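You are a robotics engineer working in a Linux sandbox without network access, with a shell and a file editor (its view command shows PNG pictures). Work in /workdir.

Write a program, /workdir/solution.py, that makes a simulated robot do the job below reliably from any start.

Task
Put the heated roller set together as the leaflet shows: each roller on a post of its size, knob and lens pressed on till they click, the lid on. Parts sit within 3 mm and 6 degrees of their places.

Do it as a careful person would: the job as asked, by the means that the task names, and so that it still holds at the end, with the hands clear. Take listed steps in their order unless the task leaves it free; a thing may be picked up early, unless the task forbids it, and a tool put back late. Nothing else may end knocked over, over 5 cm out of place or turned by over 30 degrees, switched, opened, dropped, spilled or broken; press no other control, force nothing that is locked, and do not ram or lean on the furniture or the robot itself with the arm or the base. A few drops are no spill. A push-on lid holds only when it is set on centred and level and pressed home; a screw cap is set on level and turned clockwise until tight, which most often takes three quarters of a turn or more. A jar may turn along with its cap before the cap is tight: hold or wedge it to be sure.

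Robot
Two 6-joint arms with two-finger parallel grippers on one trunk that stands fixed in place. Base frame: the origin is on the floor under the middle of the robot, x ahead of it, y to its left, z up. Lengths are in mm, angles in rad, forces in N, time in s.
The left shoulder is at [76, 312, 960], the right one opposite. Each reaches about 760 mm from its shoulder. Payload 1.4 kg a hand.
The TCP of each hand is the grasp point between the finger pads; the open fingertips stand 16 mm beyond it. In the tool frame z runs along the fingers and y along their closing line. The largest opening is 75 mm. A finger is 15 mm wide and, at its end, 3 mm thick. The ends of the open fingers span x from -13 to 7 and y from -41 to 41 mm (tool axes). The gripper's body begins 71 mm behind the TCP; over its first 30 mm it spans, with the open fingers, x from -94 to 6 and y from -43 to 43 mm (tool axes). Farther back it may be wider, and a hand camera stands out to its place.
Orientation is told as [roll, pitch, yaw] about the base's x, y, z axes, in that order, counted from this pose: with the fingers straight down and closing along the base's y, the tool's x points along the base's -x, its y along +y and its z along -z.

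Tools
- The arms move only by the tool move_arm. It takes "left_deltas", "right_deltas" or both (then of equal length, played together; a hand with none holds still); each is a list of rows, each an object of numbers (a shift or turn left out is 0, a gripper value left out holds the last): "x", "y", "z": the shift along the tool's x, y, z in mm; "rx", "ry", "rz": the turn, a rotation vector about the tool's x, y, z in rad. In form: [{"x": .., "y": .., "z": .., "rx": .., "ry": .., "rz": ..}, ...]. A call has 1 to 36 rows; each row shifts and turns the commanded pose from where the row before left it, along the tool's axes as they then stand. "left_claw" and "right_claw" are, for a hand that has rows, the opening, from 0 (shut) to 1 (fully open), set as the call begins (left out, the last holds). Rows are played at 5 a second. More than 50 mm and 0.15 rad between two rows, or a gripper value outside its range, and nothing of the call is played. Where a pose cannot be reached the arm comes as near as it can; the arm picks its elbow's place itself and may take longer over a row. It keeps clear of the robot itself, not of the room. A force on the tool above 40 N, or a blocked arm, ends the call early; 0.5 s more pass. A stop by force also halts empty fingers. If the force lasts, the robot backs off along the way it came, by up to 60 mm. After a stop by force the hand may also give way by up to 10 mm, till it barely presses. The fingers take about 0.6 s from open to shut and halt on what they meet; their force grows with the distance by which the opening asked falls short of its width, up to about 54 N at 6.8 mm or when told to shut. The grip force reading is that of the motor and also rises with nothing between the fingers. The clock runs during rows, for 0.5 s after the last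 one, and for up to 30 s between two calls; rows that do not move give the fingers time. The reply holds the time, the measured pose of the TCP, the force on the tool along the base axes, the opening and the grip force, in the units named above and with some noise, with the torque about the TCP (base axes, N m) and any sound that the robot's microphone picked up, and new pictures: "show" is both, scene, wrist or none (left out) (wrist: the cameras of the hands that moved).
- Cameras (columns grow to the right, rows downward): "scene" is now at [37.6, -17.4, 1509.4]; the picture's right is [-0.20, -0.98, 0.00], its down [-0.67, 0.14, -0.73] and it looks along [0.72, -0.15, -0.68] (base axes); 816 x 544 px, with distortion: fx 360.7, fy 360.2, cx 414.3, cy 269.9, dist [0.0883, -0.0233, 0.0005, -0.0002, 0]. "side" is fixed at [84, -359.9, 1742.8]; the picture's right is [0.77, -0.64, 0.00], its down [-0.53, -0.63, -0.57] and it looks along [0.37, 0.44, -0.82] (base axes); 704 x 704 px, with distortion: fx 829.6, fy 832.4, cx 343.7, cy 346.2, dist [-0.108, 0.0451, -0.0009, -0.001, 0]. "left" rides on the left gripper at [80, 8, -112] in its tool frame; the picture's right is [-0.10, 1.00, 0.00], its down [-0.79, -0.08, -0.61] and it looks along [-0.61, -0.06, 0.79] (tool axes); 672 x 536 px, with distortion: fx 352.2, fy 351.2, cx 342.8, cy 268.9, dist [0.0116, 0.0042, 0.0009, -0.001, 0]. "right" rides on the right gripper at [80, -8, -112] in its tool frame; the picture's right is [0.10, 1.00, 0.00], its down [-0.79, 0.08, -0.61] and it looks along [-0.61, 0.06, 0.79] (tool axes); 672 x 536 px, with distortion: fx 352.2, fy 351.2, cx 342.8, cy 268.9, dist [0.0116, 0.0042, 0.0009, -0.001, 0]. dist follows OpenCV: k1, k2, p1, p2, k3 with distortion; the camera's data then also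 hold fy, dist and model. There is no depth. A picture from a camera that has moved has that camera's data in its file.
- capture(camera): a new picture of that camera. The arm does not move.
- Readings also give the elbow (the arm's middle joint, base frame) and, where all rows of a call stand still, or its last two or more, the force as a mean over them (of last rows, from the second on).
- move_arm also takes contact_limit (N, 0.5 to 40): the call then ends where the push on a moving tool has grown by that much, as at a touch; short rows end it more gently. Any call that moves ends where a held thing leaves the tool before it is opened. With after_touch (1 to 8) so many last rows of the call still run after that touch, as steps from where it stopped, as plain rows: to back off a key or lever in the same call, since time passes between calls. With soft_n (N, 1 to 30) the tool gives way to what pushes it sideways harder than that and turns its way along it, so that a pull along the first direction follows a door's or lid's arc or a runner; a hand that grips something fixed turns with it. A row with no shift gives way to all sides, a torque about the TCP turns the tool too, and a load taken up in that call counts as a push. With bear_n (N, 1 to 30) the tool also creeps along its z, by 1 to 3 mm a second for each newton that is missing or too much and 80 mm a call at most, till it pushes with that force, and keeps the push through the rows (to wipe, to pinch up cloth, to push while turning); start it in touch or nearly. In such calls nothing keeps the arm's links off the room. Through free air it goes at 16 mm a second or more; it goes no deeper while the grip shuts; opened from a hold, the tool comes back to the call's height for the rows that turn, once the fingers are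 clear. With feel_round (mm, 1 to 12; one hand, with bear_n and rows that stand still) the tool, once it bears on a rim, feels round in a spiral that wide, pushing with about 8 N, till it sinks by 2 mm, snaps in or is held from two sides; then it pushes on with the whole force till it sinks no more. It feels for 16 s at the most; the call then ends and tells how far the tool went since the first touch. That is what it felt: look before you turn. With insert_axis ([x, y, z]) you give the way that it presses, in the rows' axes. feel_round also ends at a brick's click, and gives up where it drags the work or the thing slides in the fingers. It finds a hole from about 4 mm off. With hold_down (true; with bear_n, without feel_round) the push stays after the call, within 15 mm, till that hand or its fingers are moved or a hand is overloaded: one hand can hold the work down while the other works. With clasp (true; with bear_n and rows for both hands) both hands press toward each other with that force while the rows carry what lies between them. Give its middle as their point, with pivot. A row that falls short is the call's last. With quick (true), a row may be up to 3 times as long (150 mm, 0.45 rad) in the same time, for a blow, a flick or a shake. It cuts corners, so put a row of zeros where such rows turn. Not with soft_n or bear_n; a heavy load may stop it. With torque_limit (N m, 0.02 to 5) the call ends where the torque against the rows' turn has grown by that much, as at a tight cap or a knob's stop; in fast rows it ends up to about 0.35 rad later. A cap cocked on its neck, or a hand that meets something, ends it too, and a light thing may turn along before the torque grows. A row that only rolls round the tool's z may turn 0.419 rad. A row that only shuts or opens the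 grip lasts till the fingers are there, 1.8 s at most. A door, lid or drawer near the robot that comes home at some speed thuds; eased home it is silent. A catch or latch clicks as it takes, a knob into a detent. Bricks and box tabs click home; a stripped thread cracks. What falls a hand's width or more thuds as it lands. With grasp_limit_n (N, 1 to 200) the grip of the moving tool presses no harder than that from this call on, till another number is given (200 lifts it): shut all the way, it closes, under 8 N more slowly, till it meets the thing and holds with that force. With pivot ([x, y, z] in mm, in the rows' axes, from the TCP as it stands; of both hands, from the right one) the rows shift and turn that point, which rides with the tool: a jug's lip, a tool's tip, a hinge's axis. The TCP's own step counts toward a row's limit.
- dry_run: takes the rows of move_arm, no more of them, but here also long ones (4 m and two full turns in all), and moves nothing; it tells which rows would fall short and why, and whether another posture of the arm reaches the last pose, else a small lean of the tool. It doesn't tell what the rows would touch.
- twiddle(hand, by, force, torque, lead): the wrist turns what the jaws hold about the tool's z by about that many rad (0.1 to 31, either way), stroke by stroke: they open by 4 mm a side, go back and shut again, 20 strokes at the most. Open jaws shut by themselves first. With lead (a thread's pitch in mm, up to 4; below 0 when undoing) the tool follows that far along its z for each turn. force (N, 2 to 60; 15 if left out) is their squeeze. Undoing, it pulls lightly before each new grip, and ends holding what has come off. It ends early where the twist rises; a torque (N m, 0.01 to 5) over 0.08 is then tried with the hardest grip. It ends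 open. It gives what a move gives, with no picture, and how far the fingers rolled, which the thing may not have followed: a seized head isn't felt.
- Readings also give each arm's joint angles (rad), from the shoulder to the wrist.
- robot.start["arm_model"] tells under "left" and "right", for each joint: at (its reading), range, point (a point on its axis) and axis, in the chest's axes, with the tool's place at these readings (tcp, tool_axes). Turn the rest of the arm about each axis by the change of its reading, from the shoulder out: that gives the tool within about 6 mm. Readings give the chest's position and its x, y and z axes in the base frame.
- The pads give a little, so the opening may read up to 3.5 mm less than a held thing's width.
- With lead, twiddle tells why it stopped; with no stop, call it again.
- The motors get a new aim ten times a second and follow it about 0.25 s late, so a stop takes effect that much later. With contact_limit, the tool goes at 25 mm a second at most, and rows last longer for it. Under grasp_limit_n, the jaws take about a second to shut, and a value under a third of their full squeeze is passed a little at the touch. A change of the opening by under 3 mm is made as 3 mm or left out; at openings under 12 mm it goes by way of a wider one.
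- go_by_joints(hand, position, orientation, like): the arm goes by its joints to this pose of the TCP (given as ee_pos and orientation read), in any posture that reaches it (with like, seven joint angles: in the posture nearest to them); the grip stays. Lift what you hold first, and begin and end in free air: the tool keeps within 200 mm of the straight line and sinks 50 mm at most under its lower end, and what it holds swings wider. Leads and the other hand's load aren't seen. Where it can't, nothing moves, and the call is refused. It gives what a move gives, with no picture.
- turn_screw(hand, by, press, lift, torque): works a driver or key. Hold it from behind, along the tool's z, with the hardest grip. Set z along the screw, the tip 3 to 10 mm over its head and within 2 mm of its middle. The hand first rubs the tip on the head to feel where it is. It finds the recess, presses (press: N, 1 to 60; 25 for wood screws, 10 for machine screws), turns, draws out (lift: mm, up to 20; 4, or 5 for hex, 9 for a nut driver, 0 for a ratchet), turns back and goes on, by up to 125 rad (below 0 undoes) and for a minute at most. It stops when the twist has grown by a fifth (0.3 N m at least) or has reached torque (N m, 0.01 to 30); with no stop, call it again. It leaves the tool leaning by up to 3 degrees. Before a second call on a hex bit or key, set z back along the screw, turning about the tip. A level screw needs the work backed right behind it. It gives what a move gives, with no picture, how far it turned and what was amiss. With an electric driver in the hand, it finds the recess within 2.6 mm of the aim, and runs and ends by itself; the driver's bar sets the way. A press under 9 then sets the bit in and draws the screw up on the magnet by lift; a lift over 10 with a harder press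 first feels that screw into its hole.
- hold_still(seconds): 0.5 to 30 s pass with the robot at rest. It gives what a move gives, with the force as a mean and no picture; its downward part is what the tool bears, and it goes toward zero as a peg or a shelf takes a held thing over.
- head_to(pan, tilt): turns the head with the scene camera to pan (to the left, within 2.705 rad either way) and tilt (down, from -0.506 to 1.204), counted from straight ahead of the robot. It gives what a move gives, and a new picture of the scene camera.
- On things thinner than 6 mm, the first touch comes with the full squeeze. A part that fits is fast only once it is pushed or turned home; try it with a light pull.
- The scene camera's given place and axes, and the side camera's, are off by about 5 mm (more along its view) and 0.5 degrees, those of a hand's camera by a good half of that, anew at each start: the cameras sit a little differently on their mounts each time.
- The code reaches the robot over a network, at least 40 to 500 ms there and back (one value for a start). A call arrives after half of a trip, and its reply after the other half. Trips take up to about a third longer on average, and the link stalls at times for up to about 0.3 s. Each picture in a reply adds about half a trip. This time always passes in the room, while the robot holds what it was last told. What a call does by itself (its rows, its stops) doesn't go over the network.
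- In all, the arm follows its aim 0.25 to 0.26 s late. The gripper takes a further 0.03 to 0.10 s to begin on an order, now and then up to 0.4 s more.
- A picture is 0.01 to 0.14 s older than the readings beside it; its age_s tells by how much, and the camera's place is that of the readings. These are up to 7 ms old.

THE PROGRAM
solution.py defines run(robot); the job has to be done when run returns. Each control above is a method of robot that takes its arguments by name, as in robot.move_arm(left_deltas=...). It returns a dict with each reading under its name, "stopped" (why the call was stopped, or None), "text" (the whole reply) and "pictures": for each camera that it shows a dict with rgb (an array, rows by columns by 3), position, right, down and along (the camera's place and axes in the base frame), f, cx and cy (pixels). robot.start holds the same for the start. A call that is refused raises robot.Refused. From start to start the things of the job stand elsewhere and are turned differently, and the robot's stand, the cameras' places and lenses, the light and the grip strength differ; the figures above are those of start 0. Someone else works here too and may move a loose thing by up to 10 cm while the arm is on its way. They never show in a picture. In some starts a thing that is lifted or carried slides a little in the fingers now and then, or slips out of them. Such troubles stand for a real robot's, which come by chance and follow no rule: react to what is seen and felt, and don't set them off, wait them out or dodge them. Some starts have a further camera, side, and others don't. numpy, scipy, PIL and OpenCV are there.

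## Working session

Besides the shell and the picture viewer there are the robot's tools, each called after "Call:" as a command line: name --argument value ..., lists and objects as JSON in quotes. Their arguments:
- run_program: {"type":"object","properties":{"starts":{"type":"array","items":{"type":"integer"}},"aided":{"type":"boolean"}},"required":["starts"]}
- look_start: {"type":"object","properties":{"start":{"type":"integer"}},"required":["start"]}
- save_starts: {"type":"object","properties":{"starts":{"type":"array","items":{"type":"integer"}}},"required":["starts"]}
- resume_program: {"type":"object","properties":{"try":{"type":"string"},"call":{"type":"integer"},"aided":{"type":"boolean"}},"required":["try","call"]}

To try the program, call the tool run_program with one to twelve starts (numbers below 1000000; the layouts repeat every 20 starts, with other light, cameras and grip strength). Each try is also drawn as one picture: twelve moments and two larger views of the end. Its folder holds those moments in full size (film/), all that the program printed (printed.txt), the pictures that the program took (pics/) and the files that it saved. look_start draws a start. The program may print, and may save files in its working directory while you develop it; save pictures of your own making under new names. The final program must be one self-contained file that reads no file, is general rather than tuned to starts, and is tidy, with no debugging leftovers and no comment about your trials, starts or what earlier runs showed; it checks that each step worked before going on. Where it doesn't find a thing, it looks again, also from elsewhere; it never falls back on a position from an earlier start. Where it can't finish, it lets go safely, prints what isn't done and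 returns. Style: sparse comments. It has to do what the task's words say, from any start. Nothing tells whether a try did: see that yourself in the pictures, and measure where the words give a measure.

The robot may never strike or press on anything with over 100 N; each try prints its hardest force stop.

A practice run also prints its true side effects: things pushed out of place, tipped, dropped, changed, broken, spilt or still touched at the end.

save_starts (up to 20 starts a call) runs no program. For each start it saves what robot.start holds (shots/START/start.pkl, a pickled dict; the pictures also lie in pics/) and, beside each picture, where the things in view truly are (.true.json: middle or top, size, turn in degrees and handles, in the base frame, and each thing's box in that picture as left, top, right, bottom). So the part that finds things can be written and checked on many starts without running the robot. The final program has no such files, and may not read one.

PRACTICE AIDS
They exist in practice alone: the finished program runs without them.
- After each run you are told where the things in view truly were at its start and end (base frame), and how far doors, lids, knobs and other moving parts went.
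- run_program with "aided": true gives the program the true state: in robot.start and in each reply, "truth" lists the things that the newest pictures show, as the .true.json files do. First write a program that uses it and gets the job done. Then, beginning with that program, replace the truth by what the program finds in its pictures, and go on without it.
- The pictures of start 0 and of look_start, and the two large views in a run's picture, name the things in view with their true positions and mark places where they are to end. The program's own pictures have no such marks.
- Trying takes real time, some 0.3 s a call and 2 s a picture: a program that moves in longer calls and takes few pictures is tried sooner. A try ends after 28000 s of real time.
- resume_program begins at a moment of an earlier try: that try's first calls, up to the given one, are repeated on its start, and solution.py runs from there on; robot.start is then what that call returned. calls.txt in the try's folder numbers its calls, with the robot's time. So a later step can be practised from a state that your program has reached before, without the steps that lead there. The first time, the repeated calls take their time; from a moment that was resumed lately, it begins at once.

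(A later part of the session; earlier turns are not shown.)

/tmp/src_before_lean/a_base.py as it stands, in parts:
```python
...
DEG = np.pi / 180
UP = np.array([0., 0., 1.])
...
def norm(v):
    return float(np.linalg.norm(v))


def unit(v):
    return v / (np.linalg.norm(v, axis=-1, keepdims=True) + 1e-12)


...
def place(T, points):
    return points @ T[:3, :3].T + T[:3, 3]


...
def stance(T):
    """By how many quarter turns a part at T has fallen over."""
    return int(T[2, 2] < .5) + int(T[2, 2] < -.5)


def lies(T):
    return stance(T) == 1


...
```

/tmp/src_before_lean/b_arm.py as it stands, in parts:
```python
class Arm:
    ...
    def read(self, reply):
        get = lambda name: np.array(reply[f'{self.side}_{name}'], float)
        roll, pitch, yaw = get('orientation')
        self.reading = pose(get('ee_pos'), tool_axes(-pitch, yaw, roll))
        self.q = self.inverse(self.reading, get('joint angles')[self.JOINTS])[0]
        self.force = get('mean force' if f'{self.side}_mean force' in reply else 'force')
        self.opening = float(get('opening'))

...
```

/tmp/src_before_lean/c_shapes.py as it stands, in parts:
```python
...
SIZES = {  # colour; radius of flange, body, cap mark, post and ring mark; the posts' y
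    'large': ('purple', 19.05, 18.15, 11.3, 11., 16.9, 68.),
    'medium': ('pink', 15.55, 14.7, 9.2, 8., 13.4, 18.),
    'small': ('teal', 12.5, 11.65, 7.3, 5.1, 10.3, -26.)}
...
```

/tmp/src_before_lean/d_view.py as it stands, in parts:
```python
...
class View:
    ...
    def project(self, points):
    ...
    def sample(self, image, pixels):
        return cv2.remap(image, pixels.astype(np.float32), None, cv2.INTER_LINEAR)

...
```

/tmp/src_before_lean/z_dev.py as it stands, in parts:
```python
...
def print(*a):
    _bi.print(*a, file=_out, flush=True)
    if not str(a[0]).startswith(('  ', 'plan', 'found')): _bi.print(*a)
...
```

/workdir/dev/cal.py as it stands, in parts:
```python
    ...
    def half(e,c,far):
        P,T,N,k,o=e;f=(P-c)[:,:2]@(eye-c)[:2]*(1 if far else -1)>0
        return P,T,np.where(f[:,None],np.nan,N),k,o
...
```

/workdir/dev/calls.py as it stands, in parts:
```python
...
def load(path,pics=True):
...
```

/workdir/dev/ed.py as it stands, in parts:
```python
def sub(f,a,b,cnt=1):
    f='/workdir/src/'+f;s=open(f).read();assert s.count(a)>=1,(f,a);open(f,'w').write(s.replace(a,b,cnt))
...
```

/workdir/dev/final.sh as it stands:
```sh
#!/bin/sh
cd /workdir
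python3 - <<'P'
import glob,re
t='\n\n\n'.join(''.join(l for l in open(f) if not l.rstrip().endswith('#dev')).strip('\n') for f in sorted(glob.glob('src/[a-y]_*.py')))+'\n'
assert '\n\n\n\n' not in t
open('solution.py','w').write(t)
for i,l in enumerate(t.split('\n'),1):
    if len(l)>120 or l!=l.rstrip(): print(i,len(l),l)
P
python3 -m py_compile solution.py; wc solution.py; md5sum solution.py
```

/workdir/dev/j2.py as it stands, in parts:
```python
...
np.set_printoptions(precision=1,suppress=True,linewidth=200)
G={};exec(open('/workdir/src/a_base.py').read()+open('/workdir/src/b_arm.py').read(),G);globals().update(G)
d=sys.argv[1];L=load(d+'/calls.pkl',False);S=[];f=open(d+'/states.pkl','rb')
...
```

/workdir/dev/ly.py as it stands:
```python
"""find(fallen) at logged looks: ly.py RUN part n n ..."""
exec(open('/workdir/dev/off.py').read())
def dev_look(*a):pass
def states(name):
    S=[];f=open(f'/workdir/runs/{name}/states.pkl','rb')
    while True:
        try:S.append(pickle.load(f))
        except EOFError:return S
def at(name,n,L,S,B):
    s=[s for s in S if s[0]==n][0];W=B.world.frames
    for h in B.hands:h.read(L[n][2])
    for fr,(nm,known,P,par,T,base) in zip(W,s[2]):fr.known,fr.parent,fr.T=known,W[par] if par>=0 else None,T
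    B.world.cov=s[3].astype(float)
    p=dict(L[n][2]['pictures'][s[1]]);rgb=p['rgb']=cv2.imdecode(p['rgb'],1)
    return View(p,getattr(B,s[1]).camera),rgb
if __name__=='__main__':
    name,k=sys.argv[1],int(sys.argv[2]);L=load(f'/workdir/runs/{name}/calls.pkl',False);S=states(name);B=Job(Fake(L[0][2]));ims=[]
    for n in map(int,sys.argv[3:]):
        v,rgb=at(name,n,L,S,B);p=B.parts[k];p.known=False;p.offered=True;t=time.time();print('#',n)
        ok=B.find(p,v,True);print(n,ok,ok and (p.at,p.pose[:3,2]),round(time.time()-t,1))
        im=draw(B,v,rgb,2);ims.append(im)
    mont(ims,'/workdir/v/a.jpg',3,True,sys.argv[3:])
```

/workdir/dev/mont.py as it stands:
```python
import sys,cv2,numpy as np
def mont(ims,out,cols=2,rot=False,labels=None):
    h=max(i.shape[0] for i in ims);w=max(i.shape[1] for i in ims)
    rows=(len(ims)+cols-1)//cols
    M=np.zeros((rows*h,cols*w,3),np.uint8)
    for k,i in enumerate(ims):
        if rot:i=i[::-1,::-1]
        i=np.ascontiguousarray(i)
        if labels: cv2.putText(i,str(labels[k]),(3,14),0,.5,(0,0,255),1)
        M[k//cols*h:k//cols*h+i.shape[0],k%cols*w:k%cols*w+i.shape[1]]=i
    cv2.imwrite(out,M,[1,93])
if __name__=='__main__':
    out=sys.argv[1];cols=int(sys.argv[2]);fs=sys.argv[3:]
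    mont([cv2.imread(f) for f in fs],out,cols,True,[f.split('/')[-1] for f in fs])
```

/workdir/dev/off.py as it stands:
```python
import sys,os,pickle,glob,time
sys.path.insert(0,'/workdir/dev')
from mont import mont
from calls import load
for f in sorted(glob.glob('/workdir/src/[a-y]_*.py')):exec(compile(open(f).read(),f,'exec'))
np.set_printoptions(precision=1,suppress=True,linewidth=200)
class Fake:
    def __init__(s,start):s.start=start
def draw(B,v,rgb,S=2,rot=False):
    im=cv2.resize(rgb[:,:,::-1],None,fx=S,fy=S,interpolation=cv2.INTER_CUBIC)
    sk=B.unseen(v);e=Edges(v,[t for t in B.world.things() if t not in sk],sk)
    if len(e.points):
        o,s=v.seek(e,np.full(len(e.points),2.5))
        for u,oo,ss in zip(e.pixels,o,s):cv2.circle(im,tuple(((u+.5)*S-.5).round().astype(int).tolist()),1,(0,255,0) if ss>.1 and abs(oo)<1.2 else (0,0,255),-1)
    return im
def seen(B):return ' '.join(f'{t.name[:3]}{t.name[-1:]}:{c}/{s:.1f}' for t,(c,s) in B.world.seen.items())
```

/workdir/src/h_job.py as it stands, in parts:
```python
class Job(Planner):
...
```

```bash
cd /workdir; python3 - <<'E'
exec(open('dev/ed.py').read())
sub('b_arm.py',"in reply else 'force')\n","in reply else 'force')  #dev\n")
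E
dev/final.sh; grep -n "\.force\b" solution.py; cp solution.py dev/final_v2.py
```

```text
 1702 10528 84644 solution.py
b136f99838aad395a7d1f224f1228ef1  solution.py
```

Call:
run_program --starts '[200,201,202,203,204,205,206,207,208,217,218,219]'

```text
start 200: the program ran to its end; ended at 731 s after 337 calls; force stops 0; side effects: none; picture: runs/040_start200/film.png
truly, at the start (base frame, mm): large roller middle [503.0, 257.0, 779.0], turned 180.0 degrees; large roller middle [503.0, 187.0, 779.0], turned 180.0 degrees; medium roller middle [503.0, 119.0, 779.0], turned 180.0 degrees; medium roller middle [503.0, 55.0, 779.0], turned 180.0 degrees; small roller middle [503.0, -45.0, 779.0], turned 180.0 degrees; small roller middle [503.0, -103.0, 779.0], turned 180.0 degrees; pin cup middle [503.0, -197.0, 774.0], turned 180.0 degrees; roller lid middle [661.0, -110.0, 793.0], turned -90.0 degrees; heat knob middle [553.0, -140.0, 757.0], turned 180.0 degrees; lamp lens middle [563.0, -200.0, 758.0], turned 180.0 degrees; green work board middle [575.0, 25.0, 744.0], turned -90.0 degrees; roller heater middle [638.0, 160.0, 791.0], turned -90.0 degrees
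truly, at the end (base frame, mm): large roller middle [685.0, 227.0, 815.0], turned 179.0 degrees; large roller middle [625.0, 228.0, 815.0], turned -174.0 degrees; medium roller middle [685.0, 178.0, 815.0], turned -159.0 degrees; medium roller middle [625.0, 178.0, 815.0], turned -153.0 degrees; small roller middle [685.0, 134.0, 815.0], turned -147.0 degrees; small roller middle [624.0, 133.0, 815.0], turned -144.0 degrees; pin cup middle [654.0, 90.0, 810.0], turned -121.0 degrees; roller lid middle [654.0, 160.0, 829.0], turned -90.0 degrees; heat knob middle [573.0, 100.0, 793.0], turned -159.0 degrees; lamp lens middle [574.0, 235.0, 794.0], turned -119.0 degrees
Trying again: the lens has not clicked.
The roller set is put together.

start 201: the program ran to its end; ended at 796 s after 342 calls; force stops 0; side effects: none; picture: runs/040_start201/film.png
truly, at the start (base frame, mm): large roller middle [503.0, 257.0, 779.0], turned 180.0 degrees; large roller middle [503.0, 187.0, 779.0], turned 180.0 degrees; medium roller middle [503.0, 119.0, 779.0], turned 180.0 degrees; medium roller middle [503.0, 55.0, 779.0], turned 180.0 degrees; small roller middle [503.0, -45.0, 779.0], turned 180.0 degrees; small roller middle [503.0, -103.0, 779.0], turned 180.0 degrees; pin cup middle [503.0, -197.0, 774.0], turned 180.0 degrees; roller lid middle [661.0, -110.0, 793.0], turned -90.0 degrees; heat knob middle [553.0, -140.0, 757.0], turned 180.0 degrees; lamp lens middle [563.0, -200.0, 758.0], turned 180.0 degrees; green work board middle [575.0, 25.0, 744.0], turned -90.0 degrees; roller heater middle [638.0, 160.0, 791.0], turned -90.0 degrees
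truly, at the end (base frame, mm): large roller middle [685.0, 227.0, 815.0], turned 179.0 degrees; large roller middle [625.0, 227.0, 815.0], turned 171.0 degrees; medium roller middle [685.0, 178.0, 815.0], turned -159.0 degrees; medium roller middle [625.0, 178.0, 815.0], turned -153.0 degrees; small roller middle [685.0, 133.0, 815.0], turned -147.0 degrees; small roller middle [624.0, 134.0, 815.0], turned -147.0 degrees; pin cup middle [654.0, 90.0, 810.0], turned -121.0 degrees; roller lid middle [655.0, 159.0, 829.0], turned -90.0 degrees; heat knob middle [574.0, 100.0, 793.0], turned -160.0 degrees; lamp lens middle [574.0, 235.0, 794.0], turned -129.0 degrees
Trying again: the large roller is not where it was.
The roller set is put together.

start 202: the program ran to its end; ended at 1094 s after 483 calls; force stops 0; side effects: none; picture: runs/040_start202/film.png
truly, at the start (base frame, mm): large roller middle [503.0, 257.0, 779.0], turned 180.0 degrees; large roller middle [503.0, 187.0, 779.0], turned 180.0 degrees; medium roller middle [503.0, 119.0, 779.0], turned 180.0 degrees; medium roller middle [503.0, 55.0, 779.0], turned 180.0 degrees; small roller middle [503.0, -45.0, 779.0], turned 180.0 degrees; small roller middle [503.0, -103.0, 779.0], turned 180.0 degrees; pin cup middle [503.0, -197.0, 774.0], turned 180.0 degrees; roller lid middle [661.0, -110.0, 793.0], turned -90.0 degrees; heat knob middle [553.0, -140.0, 757.0], turned 180.0 degrees; lamp lens middle [563.0, -200.0, 758.0], turned 180.0 degrees; hair towel middle [576.0, 576.0, 763.0], its own corners [[556.0, 567.0, 745.0], [682.0, 479.0, 748.0], [667.0, 660.0, 745.0], [465.0, 712.0, 745.0]], 33% lying open
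truly, at the end (base frame, mm): large roller middle [684.0, 228.0, 815.0], turned 180.0 degrees; large roller middle [624.0, 228.0, 815.0], turned -176.0 degrees; medium roller middle [685.0, 178.0, 815.0], turned -158.0 degrees; medium roller middle [625.0, 178.0, 815.0], turned -153.0 degrees; small roller middle [685.0, 133.0, 815.0], turned -147.0 degrees; small roller middle [625.0, 134.0, 815.0], turned -134.0 degrees; pin cup middle [655.0, 89.0, 810.0], turned -114.0 degrees; roller lid middle [655.0, 159.0, 829.0], turned -89.0 degrees; heat knob middle [574.0, 100.0, 793.0], turned -160.0 degrees; lamp lens middle [574.0, 235.0, 794.0], turned 6.0 degrees; hair towel middle [576.0, 576.0, 763.0], its own corners [[556.0, 567.0, 745.0], [682.0, 479.0, 748.0], [667.0, 660.0, 745.0], [465.0, 712.0, 745.0]], 33% lying open
The roller set is put together.

start 203: the program ran to its end; ended at 658 s after 305 calls; force stops 0; side effects: none; picture: runs/040_start203/film.png
truly, at the start (base frame, mm): large roller middle [503.0, 257.0, 779.0], turned 180.0 degrees; large roller middle [503.0, 187.0, 779.0], turned 180.0 degrees; medium roller middle [503.0, 119.0, 779.0], turned 180.0 degrees; medium roller middle [503.0, 55.0, 779.0], turned 180.0 degrees; small roller middle [503.0, -45.0, 779.0], turned 180.0 degrees; small roller middle [503.0, -103.0, 779.0], turned 180.0 degrees; pin cup middle [503.0, -197.0, 774.0], turned 180.0 degrees; roller lid middle [661.0, -110.0, 793.0], turned -90.0 degrees; heat knob middle [553.0, -140.0, 757.0], turned 180.0 degrees; lamp lens middle [563.0, -200.0, 758.0], turned 180.0 degrees; green work board middle [575.0, 25.0, 744.0], turned -90.0 degrees; roller heater middle [638.0, 160.0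, 791.0], turned -90.0 degrees
truly, at the end (base frame, mm): large roller middle [684.0, 228.0, 815.0], turned 178.0 degrees; large roller middle [625.0, 227.0, 815.0], turned -174.0 degrees; medium roller middle [685.0, 178.0, 815.0], turned -160.0 degrees; medium roller middle [625.0, 177.0, 815.0], turned -152.0 degrees; small roller middle [685.0, 134.0, 815.0], turned -147.0 degrees; small roller middle [624.0, 134.0, 815.0], turned -144.0 degrees; pin cup middle [655.0, 90.0, 810.0], turned -105.0 degrees; roller lid middle [654.0, 159.0, 829.0], turned -90.0 degrees; heat knob middle [573.0, 100.0, 793.0], turned -161.0 degrees; lamp lens middle [574.0, 235.0, 794.0], turned -129.0 degrees; hair towel middle [576.0, 576.0, 763.0], its own corners [[556.0, 567.0, 745.0], [682.0, 479.0, 748.0], [667.0, 660.0, 745.0], [465.0, 712.0, 745.0]], 33% lying open
The roller set is put together.

start 204: the program ran to its end; ended at 1267 s after 660 calls; force stops 0; side effects: none; picture: runs/040_start204/film.png
truly, at the start (base frame, mm): large roller middle [503.0, 257.0, 779.0], turned 180.0 degrees; large roller middle [503.0, 187.0, 779.0], turned 180.0 degrees; medium roller middle [503.0, 119.0, 779.0], turned 180.0 degrees; medium roller middle [503.0, 55.0, 779.0], turned 180.0 degrees; small roller middle [503.0, -45.0, 779.0], turned 180.0 degrees; small roller middle [503.0, -103.0, 779.0], turned 180.0 degrees; pin cup middle [503.0, -197.0, 774.0], turned 180.0 degrees; roller lid middle [661.0, -110.0, 793.0], turned -90.0 degrees; heat knob middle [553.0, -140.0, 757.0], turned 180.0 degrees; lamp lens middle [563.0, -200.0, 758.0], turned 180.0 degrees; green work board middle [575.0, 25.0, 744.0], turned -90.0 degrees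; roller heater middle [638.0, 160.0, 791.0], turned -90.0 degrees
truly, at the end (base frame, mm): large roller middle [686.0, 227.0, 815.0], turned 179.0 degrees; large roller middle [625.0, 228.0, 815.0], turned -173.0 degrees; medium roller middle [505.0, 263.0, 779.0], turned -84.0 degrees; medium roller middle [504.0, 55.0, 779.0], turned 180.0 degrees; small roller middle [503.0, -45.0, 779.0], turned 180.0 degrees; small roller middle [503.0, -103.0, 779.0], turned 180.0 degrees; pin cup middle [503.0, -197.0, 774.0], turned 180.0 degrees; roller lid middle [662.0, -110.0, 793.0], turned -90.0 degrees; heat knob middle [553.0, -140.0, 757.0], turned 180.0 degrees; lamp lens middle [563.0, -200.0, 758.0], turned 180.0 degrees; hair towel middle [576.0, 576.0, 763.0], its own corners [[556.0, 567.0, 745.0], [682.0, 479.0, 748.0], [667.0, 660.0, 745.0], [465.0, 712.0, 745.0]], 33% lying open
Trying again: the medium roller has slipped out.
Trying again: the medium roller does not go in.
Trying again: the medium roller does not go in.
Trying again: the medium roller does not go in.
Trying again: the medium roller does not go in.
Trying again: the medium roller does not go in.
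Trying again: the medium roller does not go in.
Trying again: the medium roller does not go in.
Trying again: the medium roller does not go in.
Stopped: the medium roller does not go in.
Not done: medium roller, medium roller, small roller, small roller, pin cup, lens, knob, lid.

start 205: the program ran to its end; ended at 705 s after 335 calls; force stops 0; side effects: none; picture: runs/040_start205/film.png
truly, at the start (base frame, mm): large roller middle [503.0, 257.0, 779.0], turned 180.0 degrees; large roller middle [503.0, 187.0, 779.0], turned 180.0 degrees; medium roller middle [503.0, 119.0, 779.0], turned 180.0 degrees; medium roller middle [503.0, 55.0, 779.0], turned 180.0 degrees; small roller middle [503.0, -45.0, 779.0], turned 180.0 degrees; small roller middle [503.0, -103.0, 779.0], turned 180.0 degrees; pin cup middle [503.0, -197.0, 774.0], turned 180.0 degrees; roller lid middle [661.0, -110.0, 793.0], turned -90.0 degrees; heat knob middle [553.0, -140.0, 757.0], turned 180.0 degrees; lamp lens middle [563.0, -200.0, 758.0], turned 180.0 degrees; hair towel middle [576.0, 576.0, 763.0], its own corners [[556.0, 567.0, 745.0], [682.0, 479.0, 748.0], [667.0, 660.0, 745.0], [465.0, 712.0, 745.0]], 33% lying open
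truly, at the end (base frame, mm): large roller middle [684.0, 227.0, 815.0], turned 179.0 degrees; large roller middle [625.0, 228.0, 815.0], turned -173.0 degrees; medium roller middle [685.0, 178.0, 815.0], turned -158.0 degrees; medium roller middle [625.0, 178.0, 815.0], turned -154.0 degrees; small roller middle [685.0, 133.0, 815.0], turned -147.0 degrees; small roller middle [625.0, 133.0, 815.0], turned -134.0 degrees; pin cup middle [655.0, 90.0, 810.0], turned -107.0 degrees; roller lid middle [654.0, 160.0, 829.0], turned -90.0 degrees; heat knob middle [573.0, 100.0, 793.0], turned -160.0 degrees; lamp lens middle [573.0, 235.0, 794.0], turned -131.0 degrees; hair towel middle [576.0, 576.0, 763.0], its own corners [[556.0, 567.0, 745.0], [682.0, 479.0, 748.0], [667.0, 660.0, 745.0], [465.0, 712.0, 745.0]], 33% lying open
The roller set is put together.

start 206: the program ran to its end; ended at 811 s after 332 calls; force stops 0; side effects: none; picture: runs/040_start206/film.png
truly, at the start (base frame, mm): large roller middle [503.0, 257.0, 779.0], turned 180.0 degrees; large roller middle [503.0, 187.0, 779.0], turned 180.0 degrees; medium roller middle [503.0, 119.0, 779.0], turned 180.0 degrees; medium roller middle [503.0, 55.0, 779.0], turned 180.0 degrees; small roller middle [503.0, -45.0, 779.0], turned 180.0 degrees; small roller middle [503.0, -103.0, 779.0], turned 180.0 degrees; pin cup middle [503.0, -197.0, 774.0], turned 180.0 degrees; roller lid middle [661.0, -110.0, 793.0], turned -90.0 degrees; heat knob middle [553.0, -140.0, 757.0], turned 180.0 degrees; lamp lens middle [563.0, -200.0, 758.0], turned 180.0 degrees; hair towel middle [576.0, 576.0, 763.0], its own corners [[556.0, 567.0, 745.0], [682.0, 479.0, 748.0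], [667.0, 660.0, 745.0], [465.0, 712.0, 745.0]], 33% lying open
truly, at the end (base frame, mm): large roller middle [684.0, 227.0, 815.0], turned 180.0 degrees; large roller middle [625.0, 228.0, 815.0], turned -173.0 degrees; medium roller middle [685.0, 178.0, 815.0], turned -159.0 degrees; medium roller middle [625.0, 177.0, 815.0], turned 154.0 degrees; small roller middle [685.0, 134.0, 815.0], turned -147.0 degrees; small roller middle [625.0, 134.0, 815.0], turned -145.0 degrees; pin cup middle [654.0, 90.0, 810.0], turned -160.0 degrees; roller lid middle [654.0, 159.0, 829.0], turned -90.0 degrees; heat knob middle [573.0, 100.0, 793.0], turned -160.0 degrees; lamp lens middle [574.0, 235.0, 794.0], turned -133.0 degrees; hair towel middle [576.0, 576.0, 763.0], its own corners [[556.0, 567.0, 745.0], [682.0, 479.0, 748.0], [667.0, 660.0, 745.0], [465.0, 712.0, 745.0]], 33% lying open
Trying again: the medium roller has slipped out.
Trying again: the medium roller is not where it was.
The roller set is put together.

start 207: the program ran to its end; ended at 723 s after 322 calls; force stops 0; side effects: none; picture: runs/040_start207/film.png
truly, at the start (base frame, mm): large roller middle [503.0, 257.0, 779.0], turned 180.0 degrees; large roller middle [503.0, 187.0, 779.0], turned 180.0 degrees; medium roller middle [503.0, 119.0, 779.0], turned 180.0 degrees; medium roller middle [503.0, 55.0, 779.0], turned 180.0 degrees; small roller middle [503.0, -45.0, 779.0], turned 180.0 degrees; small roller middle [503.0, -103.0, 779.0], turned 180.0 degrees; pin cup middle [503.0, -197.0, 774.0], turned 180.0 degrees; roller lid middle [661.0, -110.0, 793.0], turned -90.0 degrees; heat knob middle [553.0, -140.0, 757.0], turned 180.0 degrees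; lamp lens middle [563.0, -200.0, 758.0], turned 180.0 degrees; green work board middle [575.0, 25.0, 744.0], turned -90.0 degrees; roller heater middle [638.0, 160.0, 791.0], turned -90.0 degrees
truly, at the end (base frame, mm): large roller middle [684.0, 228.0, 815.0], turned -178.0 degrees; large roller middle [624.0, 228.0, 815.0], turned -173.0 degrees; medium roller middle [685.0, 177.0, 815.0], turned -159.0 degrees; medium roller middle [625.0, 178.0, 815.0], turned -152.0 degrees; small roller middle [685.0, 134.0, 815.0], turned -147.0 degrees; small roller middle [624.0, 133.0, 815.0], turned -141.0 degrees; pin cup middle [654.0, 90.0, 810.0], turned -105.0 degrees; roller lid middle [654.0, 161.0, 829.0], turned -90.0 degrees; heat knob middle [573.0, 100.0, 793.0], turned -159.0 degrees; lamp lens middle [573.0, 235.0, 794.0], turned -132.0 degrees; hair towel middle [576.0, 576.0, 763.0], its own corners [[556.0, 567.0, 745.0], [682.0, 479.0, 748.0], [667.0, 660.0, 745.0], [465.0, 712.0, 745.0]], 33% lying open
Trying again: the lid has slipped out.
The roller set is put together.

start 208: the program ran to its end; ended at 735 s after 332 calls; force stops 0; side effects: none; picture: runs/040_start208/film.png
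truly, at the start (base frame, mm): large roller middle [503.0, 257.0, 779.0], turned 180.0 degrees; large roller middle [503.0, 187.0, 779.0], turned 180.0 degrees; medium roller middle [503.0, 119.0, 779.0], turned 180.0 degrees; medium roller middle [503.0, 55.0, 779.0], turned 180.0 degrees; small roller middle [503.0, -45.0, 779.0], turned 180.0 degrees; small roller middle [503.0, -103.0, 779.0], turned 180.0 degrees; pin cup middle [503.0, -197.0, 774.0], turned 180.0 degrees; roller lid middle [661.0, -110.0, 793.0], turned -90.0 degrees; heat knob middle [553.0, -140.0, 757.0], turned 180.0 degrees; lamp lens middle [563.0, -200.0, 758.0], turned 180.0 degrees; hair towel middle [576.0, 576.0, 763.0], its own corners [[556.0, 567.0, 745.0], [682.0, 479.0, 748.0], [667.0, 660.0, 745.0], [465.0, 712.0, 745.0]], 33% lying open
truly, at the end (base frame, mm): large roller middle [685.0, 228.0, 815.0], turned 180.0 degrees; large roller middle [625.0, 228.0, 815.0], turned -174.0 degrees; medium roller middle [685.0, 178.0, 815.0], turned -159.0 degrees; medium roller middle [624.0, 178.0, 815.0], turned -154.0 degrees; small roller middle [685.0, 134.0, 815.0], turned -147.0 degrees; small roller middle [625.0, 134.0, 815.0], turned -135.0 degrees; pin cup middle [655.0, 90.0, 810.0], turned -161.0 degrees; roller lid middle [654.0, 160.0, 829.0], turned -90.0 degrees; heat knob middle [573.0, 100.0, 793.0], turned -160.0 degrees; lamp lens middle [574.0, 235.0, 794.0], turned -131.0 degrees; hair towel middle [576.0, 576.0, 763.0], its own corners [[556.0, 567.0, 745.0], [682.0, 479.0, 748.0], [667.0, 660.0, 745.0], [465.0, 712.0, 745.0]], 33% lying open
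Trying again: the lid is not where it was.
The roller set is put together.

start 217: the program ran to its end; ended at 786 s after 325 calls; force stops 0; side effects: none; picture: runs/040_start217/film.png
truly, at the start (base frame, mm): large roller middle [503.0, 257.0, 779.0], turned 180.0 degrees; large roller middle [503.0, 187.0, 779.0], turned 180.0 degrees; medium roller middle [503.0, 119.0, 779.0], turned 180.0 degrees; medium roller middle [503.0, 55.0, 779.0], turned 180.0 degrees; small roller middle [503.0, -45.0, 779.0], turned 180.0 degrees; small roller middle [503.0, -103.0, 779.0], turned 180.0 degrees; pin cup middle [503.0, -197.0, 774.0], turned 180.0 degrees; roller lid middle [661.0, -110.0, 793.0], turned -90.0 degrees; heat knob middle [553.0, -140.0, 757.0], turned 180.0 degrees; lamp lens middle [563.0, -200.0, 758.0], turned 180.0 degrees; green work board middle [575.0, 25.0, 744.0], turned -90.0 degrees; roller heater middle [638.0, 160.0, 791.0], turned -90.0 degrees
truly, at the end (base frame, mm): large roller middle [685.0, 228.0, 815.0], turned 178.0 degrees; large roller middle [625.0, 228.0, 815.0], turned -174.0 degrees; medium roller middle [685.0, 178.0, 815.0], turned -159.0 degrees; medium roller middle [625.0, 178.0, 815.0], turned -154.0 degrees; small roller middle [685.0, 134.0, 815.0], turned -147.0 degrees; small roller middle [625.0, 133.0, 815.0], turned -145.0 degrees; pin cup middle [654.0, 89.0, 810.0], turned -123.0 degrees; roller lid middle [655.0, 160.0, 829.0], turned -90.0 degrees; heat knob middle [574.0, 100.0, 793.0], turned -142.0 degrees; lamp lens middle [574.0, 235.0, 794.0], turned -131.0 degrees
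Trying again: the knob has slipped out.
The roller set is put together.

start 218: the program ran to its end; ended at 675 s after 317 calls; force stops 0; side effects: none; picture: runs/040_start218/film.png
truly, at the start (base frame, mm): large roller middle [503.0, 257.0, 779.0], turned 180.0 degrees; large roller middle [503.0, 187.0, 779.0], turned 180.0 degrees; medium roller middle [503.0, 119.0, 779.0], turned 180.0 degrees; medium roller middle [503.0, 55.0, 779.0], turned 180.0 degrees; small roller middle [503.0, -45.0, 779.0], turned 180.0 degrees; small roller middle [503.0, -103.0, 779.0], turned 180.0 degrees; pin cup middle [503.0, -197.0, 774.0], turned 180.0 degrees; roller lid middle [661.0, -110.0, 793.0], turned -90.0 degrees; heat knob middle [553.0, -140.0, 757.0], turned 180.0 degrees; lamp lens middle [563.0, -200.0, 758.0], turned 180.0 degrees; hair towel middle [576.0, 576.0, 763.0], its own corners [[556.0, 567.0, 745.0], [682.0, 479.0, 748.0], [667.0, 660.0, 745.0], [465.0, 712.0, 745.0]], 33% lying open
truly, at the end (base frame, mm): large roller middle [684.0, 228.0, 815.0], turned -179.0 degrees; large roller middle [624.0, 228.0, 815.0], turned -173.0 degrees; medium roller middle [684.0, 178.0, 815.0], turned -158.0 degrees; medium roller middle [625.0, 178.0, 815.0], turned -152.0 degrees; small roller middle [685.0, 133.0, 815.0], turned -147.0 degrees; small roller middle [625.0, 134.0, 815.0], turned -144.0 degrees; pin cup middle [654.0, 90.0, 810.0], turned -107.0 degrees; roller lid middle [654.0, 160.0, 829.0], turned -90.0 degrees; heat knob middle [573.0, 100.0, 793.0], turned -160.0 degrees; lamp lens middle [573.0, 235.0, 794.0], turned -129.0 degrees; hair towel middle [576.0, 576.0, 763.0], its own corners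 [[556.0, 567.0, 745.0], [682.0, 479.0, 748.0], [667.0, 660.0, 745.0], [465.0, 712.0, 745.0]], 33% lying open
The roller set is put together.

start 219: the program ran to its end; ended at 760 s after 301 calls; force stops 0; side effects: none; picture: runs/040_start219/film.png
truly, at the start (base frame, mm): large roller middle [503.0, 257.0, 779.0], turned 180.0 degrees; large roller middle [503.0, 187.0, 779.0], turned 180.0 degrees; medium roller middle [503.0, 119.0, 779.0], turned 180.0 degrees; medium roller middle [503.0, 55.0, 779.0], turned 180.0 degrees; small roller middle [503.0, -45.0, 779.0], turned 180.0 degrees; small roller middle [503.0, -103.0, 779.0], turned 180.0 degrees; pin cup middle [503.0, -197.0, 774.0], turned 180.0 degrees; roller lid middle [661.0, -110.0, 793.0], turned -90.0 degrees; heat knob middle [553.0, -140.0, 757.0], turned 180.0 degrees; lamp lens middle [563.0, -200.0, 758.0], turned 180.0 degrees; hair towel middle [576.0, 576.0, 763.0], its own corners [[556.0, 567.0, 745.0], [682.0, 479.0, 748.0], [667.0, 660.0, 745.0], [465.0, 712.0, 745.0]], 33% lying open
truly, at the end (base frame, mm): large roller middle [685.0, 227.0, 815.0], turned 179.0 degrees; large roller middle [625.0, 228.0, 815.0], turned -173.0 degrees; medium roller middle [685.0, 178.0, 815.0], turned -159.0 degrees; medium roller middle [624.0, 177.0, 815.0], turned -153.0 degrees; small roller middle [685.0, 134.0, 815.0], turned -147.0 degrees; small roller middle [625.0, 134.0, 815.0], turned -134.0 degrees; pin cup middle [655.0, 90.0, 810.0], turned -107.0 degrees; roller lid middle [655.0, 160.0, 829.0], turned -90.0 degrees; heat knob middle [574.0, 100.0, 793.0], turned -160.0 degrees; lamp lens middle [574.0, 235.0, 794.0], turned -130.0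 degrees; hair towel middle [576.0, 576.0, 763.0], its own corners [[556.0, 567.0, 745.0], [682.0, 479.0, 748.0], [667.0, 660.0, 745.0], [465.0, 712.0, 745.0]], 33% lying open
The roller set is put together.
```

```bash
cd /workdir; ls runs/040_start204 runs/040_start204/film; ls runs/040_start204/pics | wc -l; ls runs/040_start204/pics | grep png | sed -n 14,60p | tr '\n' ' '; sed -n 45,110p runs/040_start204/calls.txt | cut -c1-130
```

```text
runs/040_start204:
calls.txt
film
film.png
pics
printed.txt
solution.py

runs/040_start204/film:
00_0s.png
01_47s.png
02_96s.png
03_141s.png
04_206s.png
05_292s.png
06_446s.png
07_612s.png
08_757s.png
09_887s.png
10_1102s.png
11_1267s.png
324
042_left.png 045_left.png 047_left.png 051_left.png 054_left.png 057_left.png 068_left.png 071_left.png 073_left.png 077_left.png 081_left.png 085_right.png 089_left.png 091_left.png 095_left.png 097_left.png 101_left.png 110_left.png 118_left.png 125_left.png 133_left.png 139_left.png 146_left.png 153_left.png 156_left.png 158_left.png 160_left.png 163_left.png 165_left.png 168_left.png 170_left.png 174_left.png 182_left.png 191_left.png 194_left.png 201_left.png 211_left.png 216_left.png 223_left.png 230_left.png 237_left.png 239_left.png 242_left.png 244_left.png 247_left.png 249_left.png 252_left.png 45 98.5 s move_arm
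46 100.0 s move_arm
47 102.3 s move_arm
48 104.0 s move_arm
49 106.0 s move_arm
50 108.1 s move_arm
51 110.2 s move_arm
52 111.1 s move_arm
53 116.7 s move_arm
54 117.5 s move_arm
55 119.8 s move_arm
56 120.7 s move_arm
57 123.3 s move_arm
58 125.6 s move_arm
59 126.5 s move_arm
60 130.1 s move_arm
61 133.4 s move_arm
62 134.3 s move_arm
63 140.7 s move_arm
64 145.8 s move_arm
65 146.7 s move_arm
66 154.3 s move_arm
67 158.3 s move_arm
68 159.2 s move_arm
69 161.2 s move_arm
70 162.1 s move_arm
71 164.8 s move_arm
72 166.8 s move_arm
73 167.7 s move_arm
74 172.9 s move_arm
75 173.8 s move_arm
76 175.8 s move_arm
77 177.1 s move_arm
78 177.9 s move_arm
79 179.6 s move_arm
80 181.3 s move_arm
81 183.4 s move_arm
82 184.7 s move_arm
83 186.2 s move_arm
84 187.5 s move_arm
85 188.8 s move_arm
86 189.6 s move_arm
87 191.3 s move_arm
88 193.0 s move_arm
89 195.1 s move_arm
90 196.4 s move_arm
91 197.9 s move_arm
92 199.2 s move_arm
93 200.1 s move_arm
94 201.7 s move_arm
95 203.4 s move_arm
96 205.5 s move_arm
97 206.8 s move_arm
98 208.3 s move_arm
99 209.2 s move_arm
100 211.0 s move_arm
101 212.8 s move_arm
102 214.9 s move_arm
103 216.2 s move_arm
104 217.7 s move_arm
105 219.0 s move_arm
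106 219.8 s move_arm
107 221.7 s move_arm
108 223.4 s move_arm
109 224.7 s move_arm
110 225.9 s move_arm
```

View /workdir/runs/040_start204/film.png

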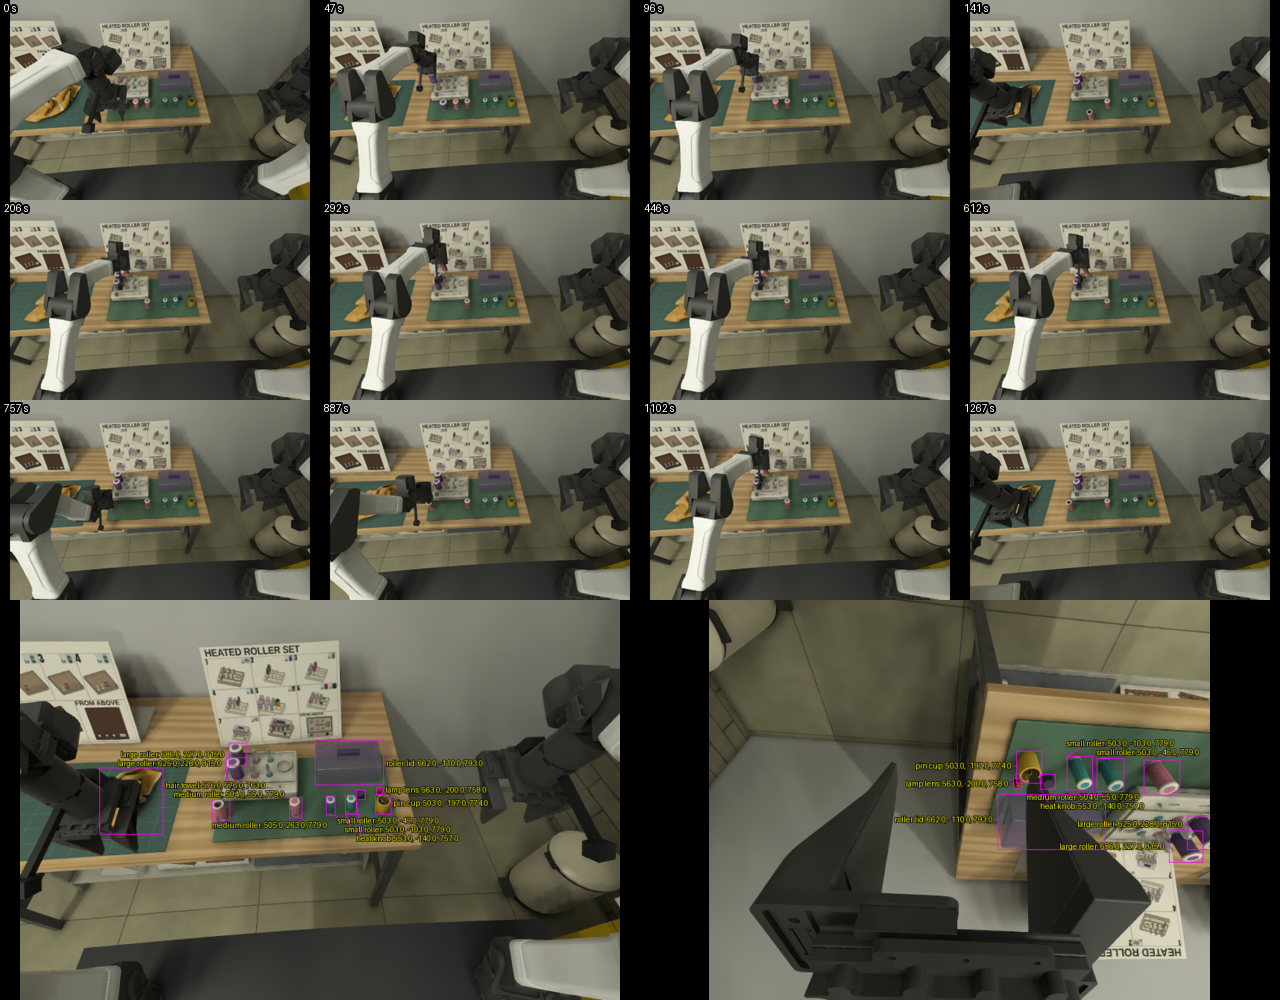

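```bash
cd /workdir; P=runs/040_start204/pics; python3 dev/mont.py v/a.jpg 3 $P/077_left.png $P/081_left.png $P/089_left.png $P/091_left.png $P/163_left.png $P/168_left.png
```

```text
(no output)
```

View /workdir/v/a.jpg

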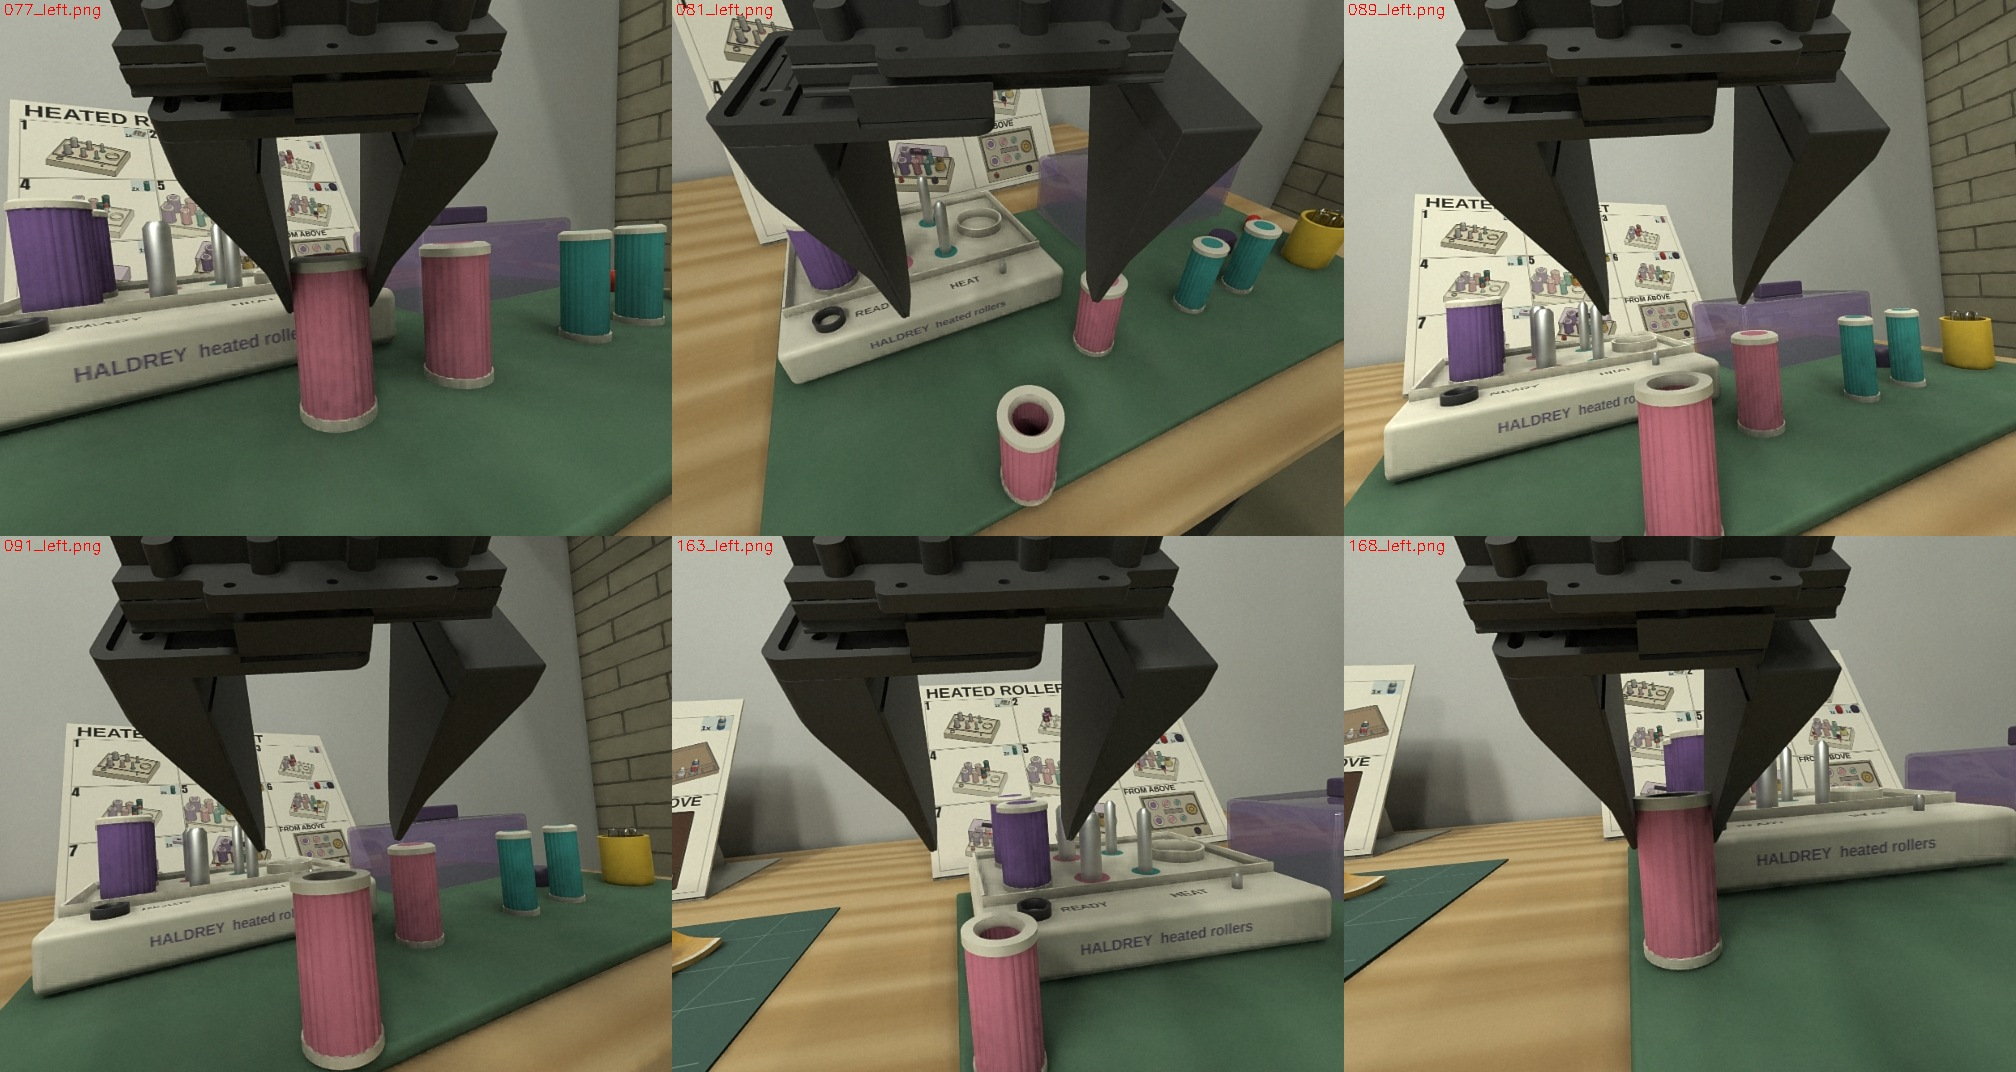

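```bash
cd /workdir; cat > dev/tops.py <<'E'
exec(open('/workdir/dev/ly.py').read().split("if __name__")[0])
rows=[]
for name in sys.argv[1:]:
    name=os.path.basename(name);L=load(f'/workdir/runs/{name}/calls.pkl',False);S=states(name);B=Job(Fake(L[0][2]))
    log=open(f'/workdir/runs/{name}/log.txt').read()
    for m in re.finditer(r'plan (\w+) roller (\w+).*\n(?:.*\n)*?    look #(\d+)',log):
        n=int(m.group(3));v,rgb=at(name,n,L,S,B);h=getattr(B,m.group(2))
        p=min([p for p in B.parts[:6] if p.known],key=lambda p:norm(p.at-h.tool.at))
        if lies(p.pose):continue
        c=place(p.pose,UP*p.height/2);top=c+UP*p.height/2;to=unit((v.camera.at-top)*(1,1,0));sd=np.cross(UP,to);r=p.half[0]
        val=lambda pts:np.median(v.sample(v.image,v.project(np.array(pts))[None])[0].max(1))
        t=val([top+k*sd*r/6 for k in (-1,0,1)]);b=val([top-UP*z+r*unit(to+k*sd) for k in (-.4,0,.4) for z in (12,18)]);w=val([top+s*sd*(r-2.6)+k*to for s in (-1,1) for k in (-1,0,1)])
        e=np.arcsin(unit(v.camera.at-top)[2])/DEG
        rows.append((m.group(1),t/b,t/w,e,name,n));
        if len(sys.argv)<8:print(name,n,m.group(1),stance(p.pose),round(t/b,2),round(t/w,2),round(e))
for s in SIZES:
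    a=np.array([r[1:4] for r in rows if r[0]==s]);print(s,len(a),*[np.percentile(a[:,k],[0,5,50,95,100]).round(2).tolist() for k in range(3)])
E
python3 dev/tops.py runs/039_start* runs/036_start9*
```

```text
large 49 [0.94, 0.97, 1.12, nan, nan] [0.62, 0.65, 0.71, 0.76, 0.77] [18.43, 20.57, 29.64, 40.22, 40.72]
medium 44 [1.0, 1.02, 1.07, 1.12, 1.14] [0.91, 0.93, 0.95, 0.98, 0.99] [19.29, 19.78, 28.02, 35.99, 37.22]
small 44 [0.98, 1.01, 1.07, 1.1, 1.12] [0.67, 0.68, 0.72, 0.74, 0.75] [15.84, 17.72, 25.8, 34.3, 34.87]/workdir/dev/tops.py:14: RuntimeWarning: divide by zero encountered in scalar divide
  rows.append((m.group(1),t/b,t/w,e,name,n));
numpy/lib/_function_base_impl.py:4671: RuntimeWarning: invalid value encountered in subtract
  diff_b_a = subtract(b, a)
numpy/lib/_function_base_impl.py:4674: RuntimeWarning: invalid value encountered in subtract
  subtract(b, diff_b_a * (1 - t), out=lerp_interpolation, where=t >= 0.5,
```

```bash
cd /workdir; grep -E "^plan \w+ roller \w+ [0-9.]+ \[ *(-[0-9]|75|90|105|120|132)" runs/0[23]*_start*/log.txt | cut -c6-120; grep -c "roller does not go in" runs/0[23]*_start*/log.txt | grep -v ":0"; python3 - <<'E'
import cv2,numpy as np
for n,c,w in (('081',(359,415),(333,417)),('089',(331,383),(300,385)),('163',(326,398),(296,398)),('091',(330,341),(298,342))):
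    im=cv2.GaussianBlur(cv2.imread(f'runs/040_start204/pics/{n}_left.png'),(0,0),.7)
    print(n,im[c[1],c[0]][::-1],im[w[1],w[0]][::-1],im[c[1]+45,c[0]][::-1])
E
```

```text
022_start0/log.txt:plan small roller left 7.1 [-60.  -68.5  57.5] (array([520.3, 203.5, 763.9]), -122)
026_start11/log.txt:plan small roller right 12.4 [-48.   -2.3  58.4] (array([487. , 200.7, 761.2]), -122)
026_start4/log.txt:plan medium roller left 13.5 [-75.  -97.6 -80.7] (array([480.1, 241.2, 763.1]), 99)
026_start4/log.txt:plan small roller right 12.6 [-48.  -14.1  69.4] (array([471.1, 196.6, 764.2]), -111)
026_start6/log.txt:plan medium roller left 13.5 [-75.  -97.2  68.4] (array([459.7, 298.1, 764.8]), -112)
026_start6/log.txt:plan small roller left 13.6 [-48.  -15.6  68.4] (array([459.7, 298.1, 762.3]), -112)
029_start38/log.txt:plan medium roller left 13.8 [-48.  -34.   71.4] (array([460. , 297. , 763.7]), -109)
031_start6/log.txt:plan small roller right 12.8 [-48.  -19.3  71. ] (array([473. , 208.7, 761.4]), -109)
031_start9/log.txt:plan large roller left 14.5 [120.   76.7  82. ] (array([491.5, 202.1, 766.2]), 82)
031_start9/log.txt:plan medium roller left 12.4 [ 105.   -28.9 -102.4] (array([487.5, 233.9, 766.7]), -102)
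033_start64/log.txt:plan large roller left 11.0 [-60.   -2.5 -82.3] (array([464.7, 210.8, 765.7]), 98)
033_start64/log.txt:plan large roller left 13.6 [-75.   80.4 -82.3] (array([464.7, 210.8, 766.6]), 98)
runs/024_start9/log.txt:1
runs/035_start88/log.txt:1
081 [40 42 37] [145 144 124] [10  9  7]
089 [171 173 160] [169 170 156] [38 36 27]
163 [167 169 156] [163 166 153] [33 32 23]
091 [146 148 136] [141 143 130] [148 150 137]
```

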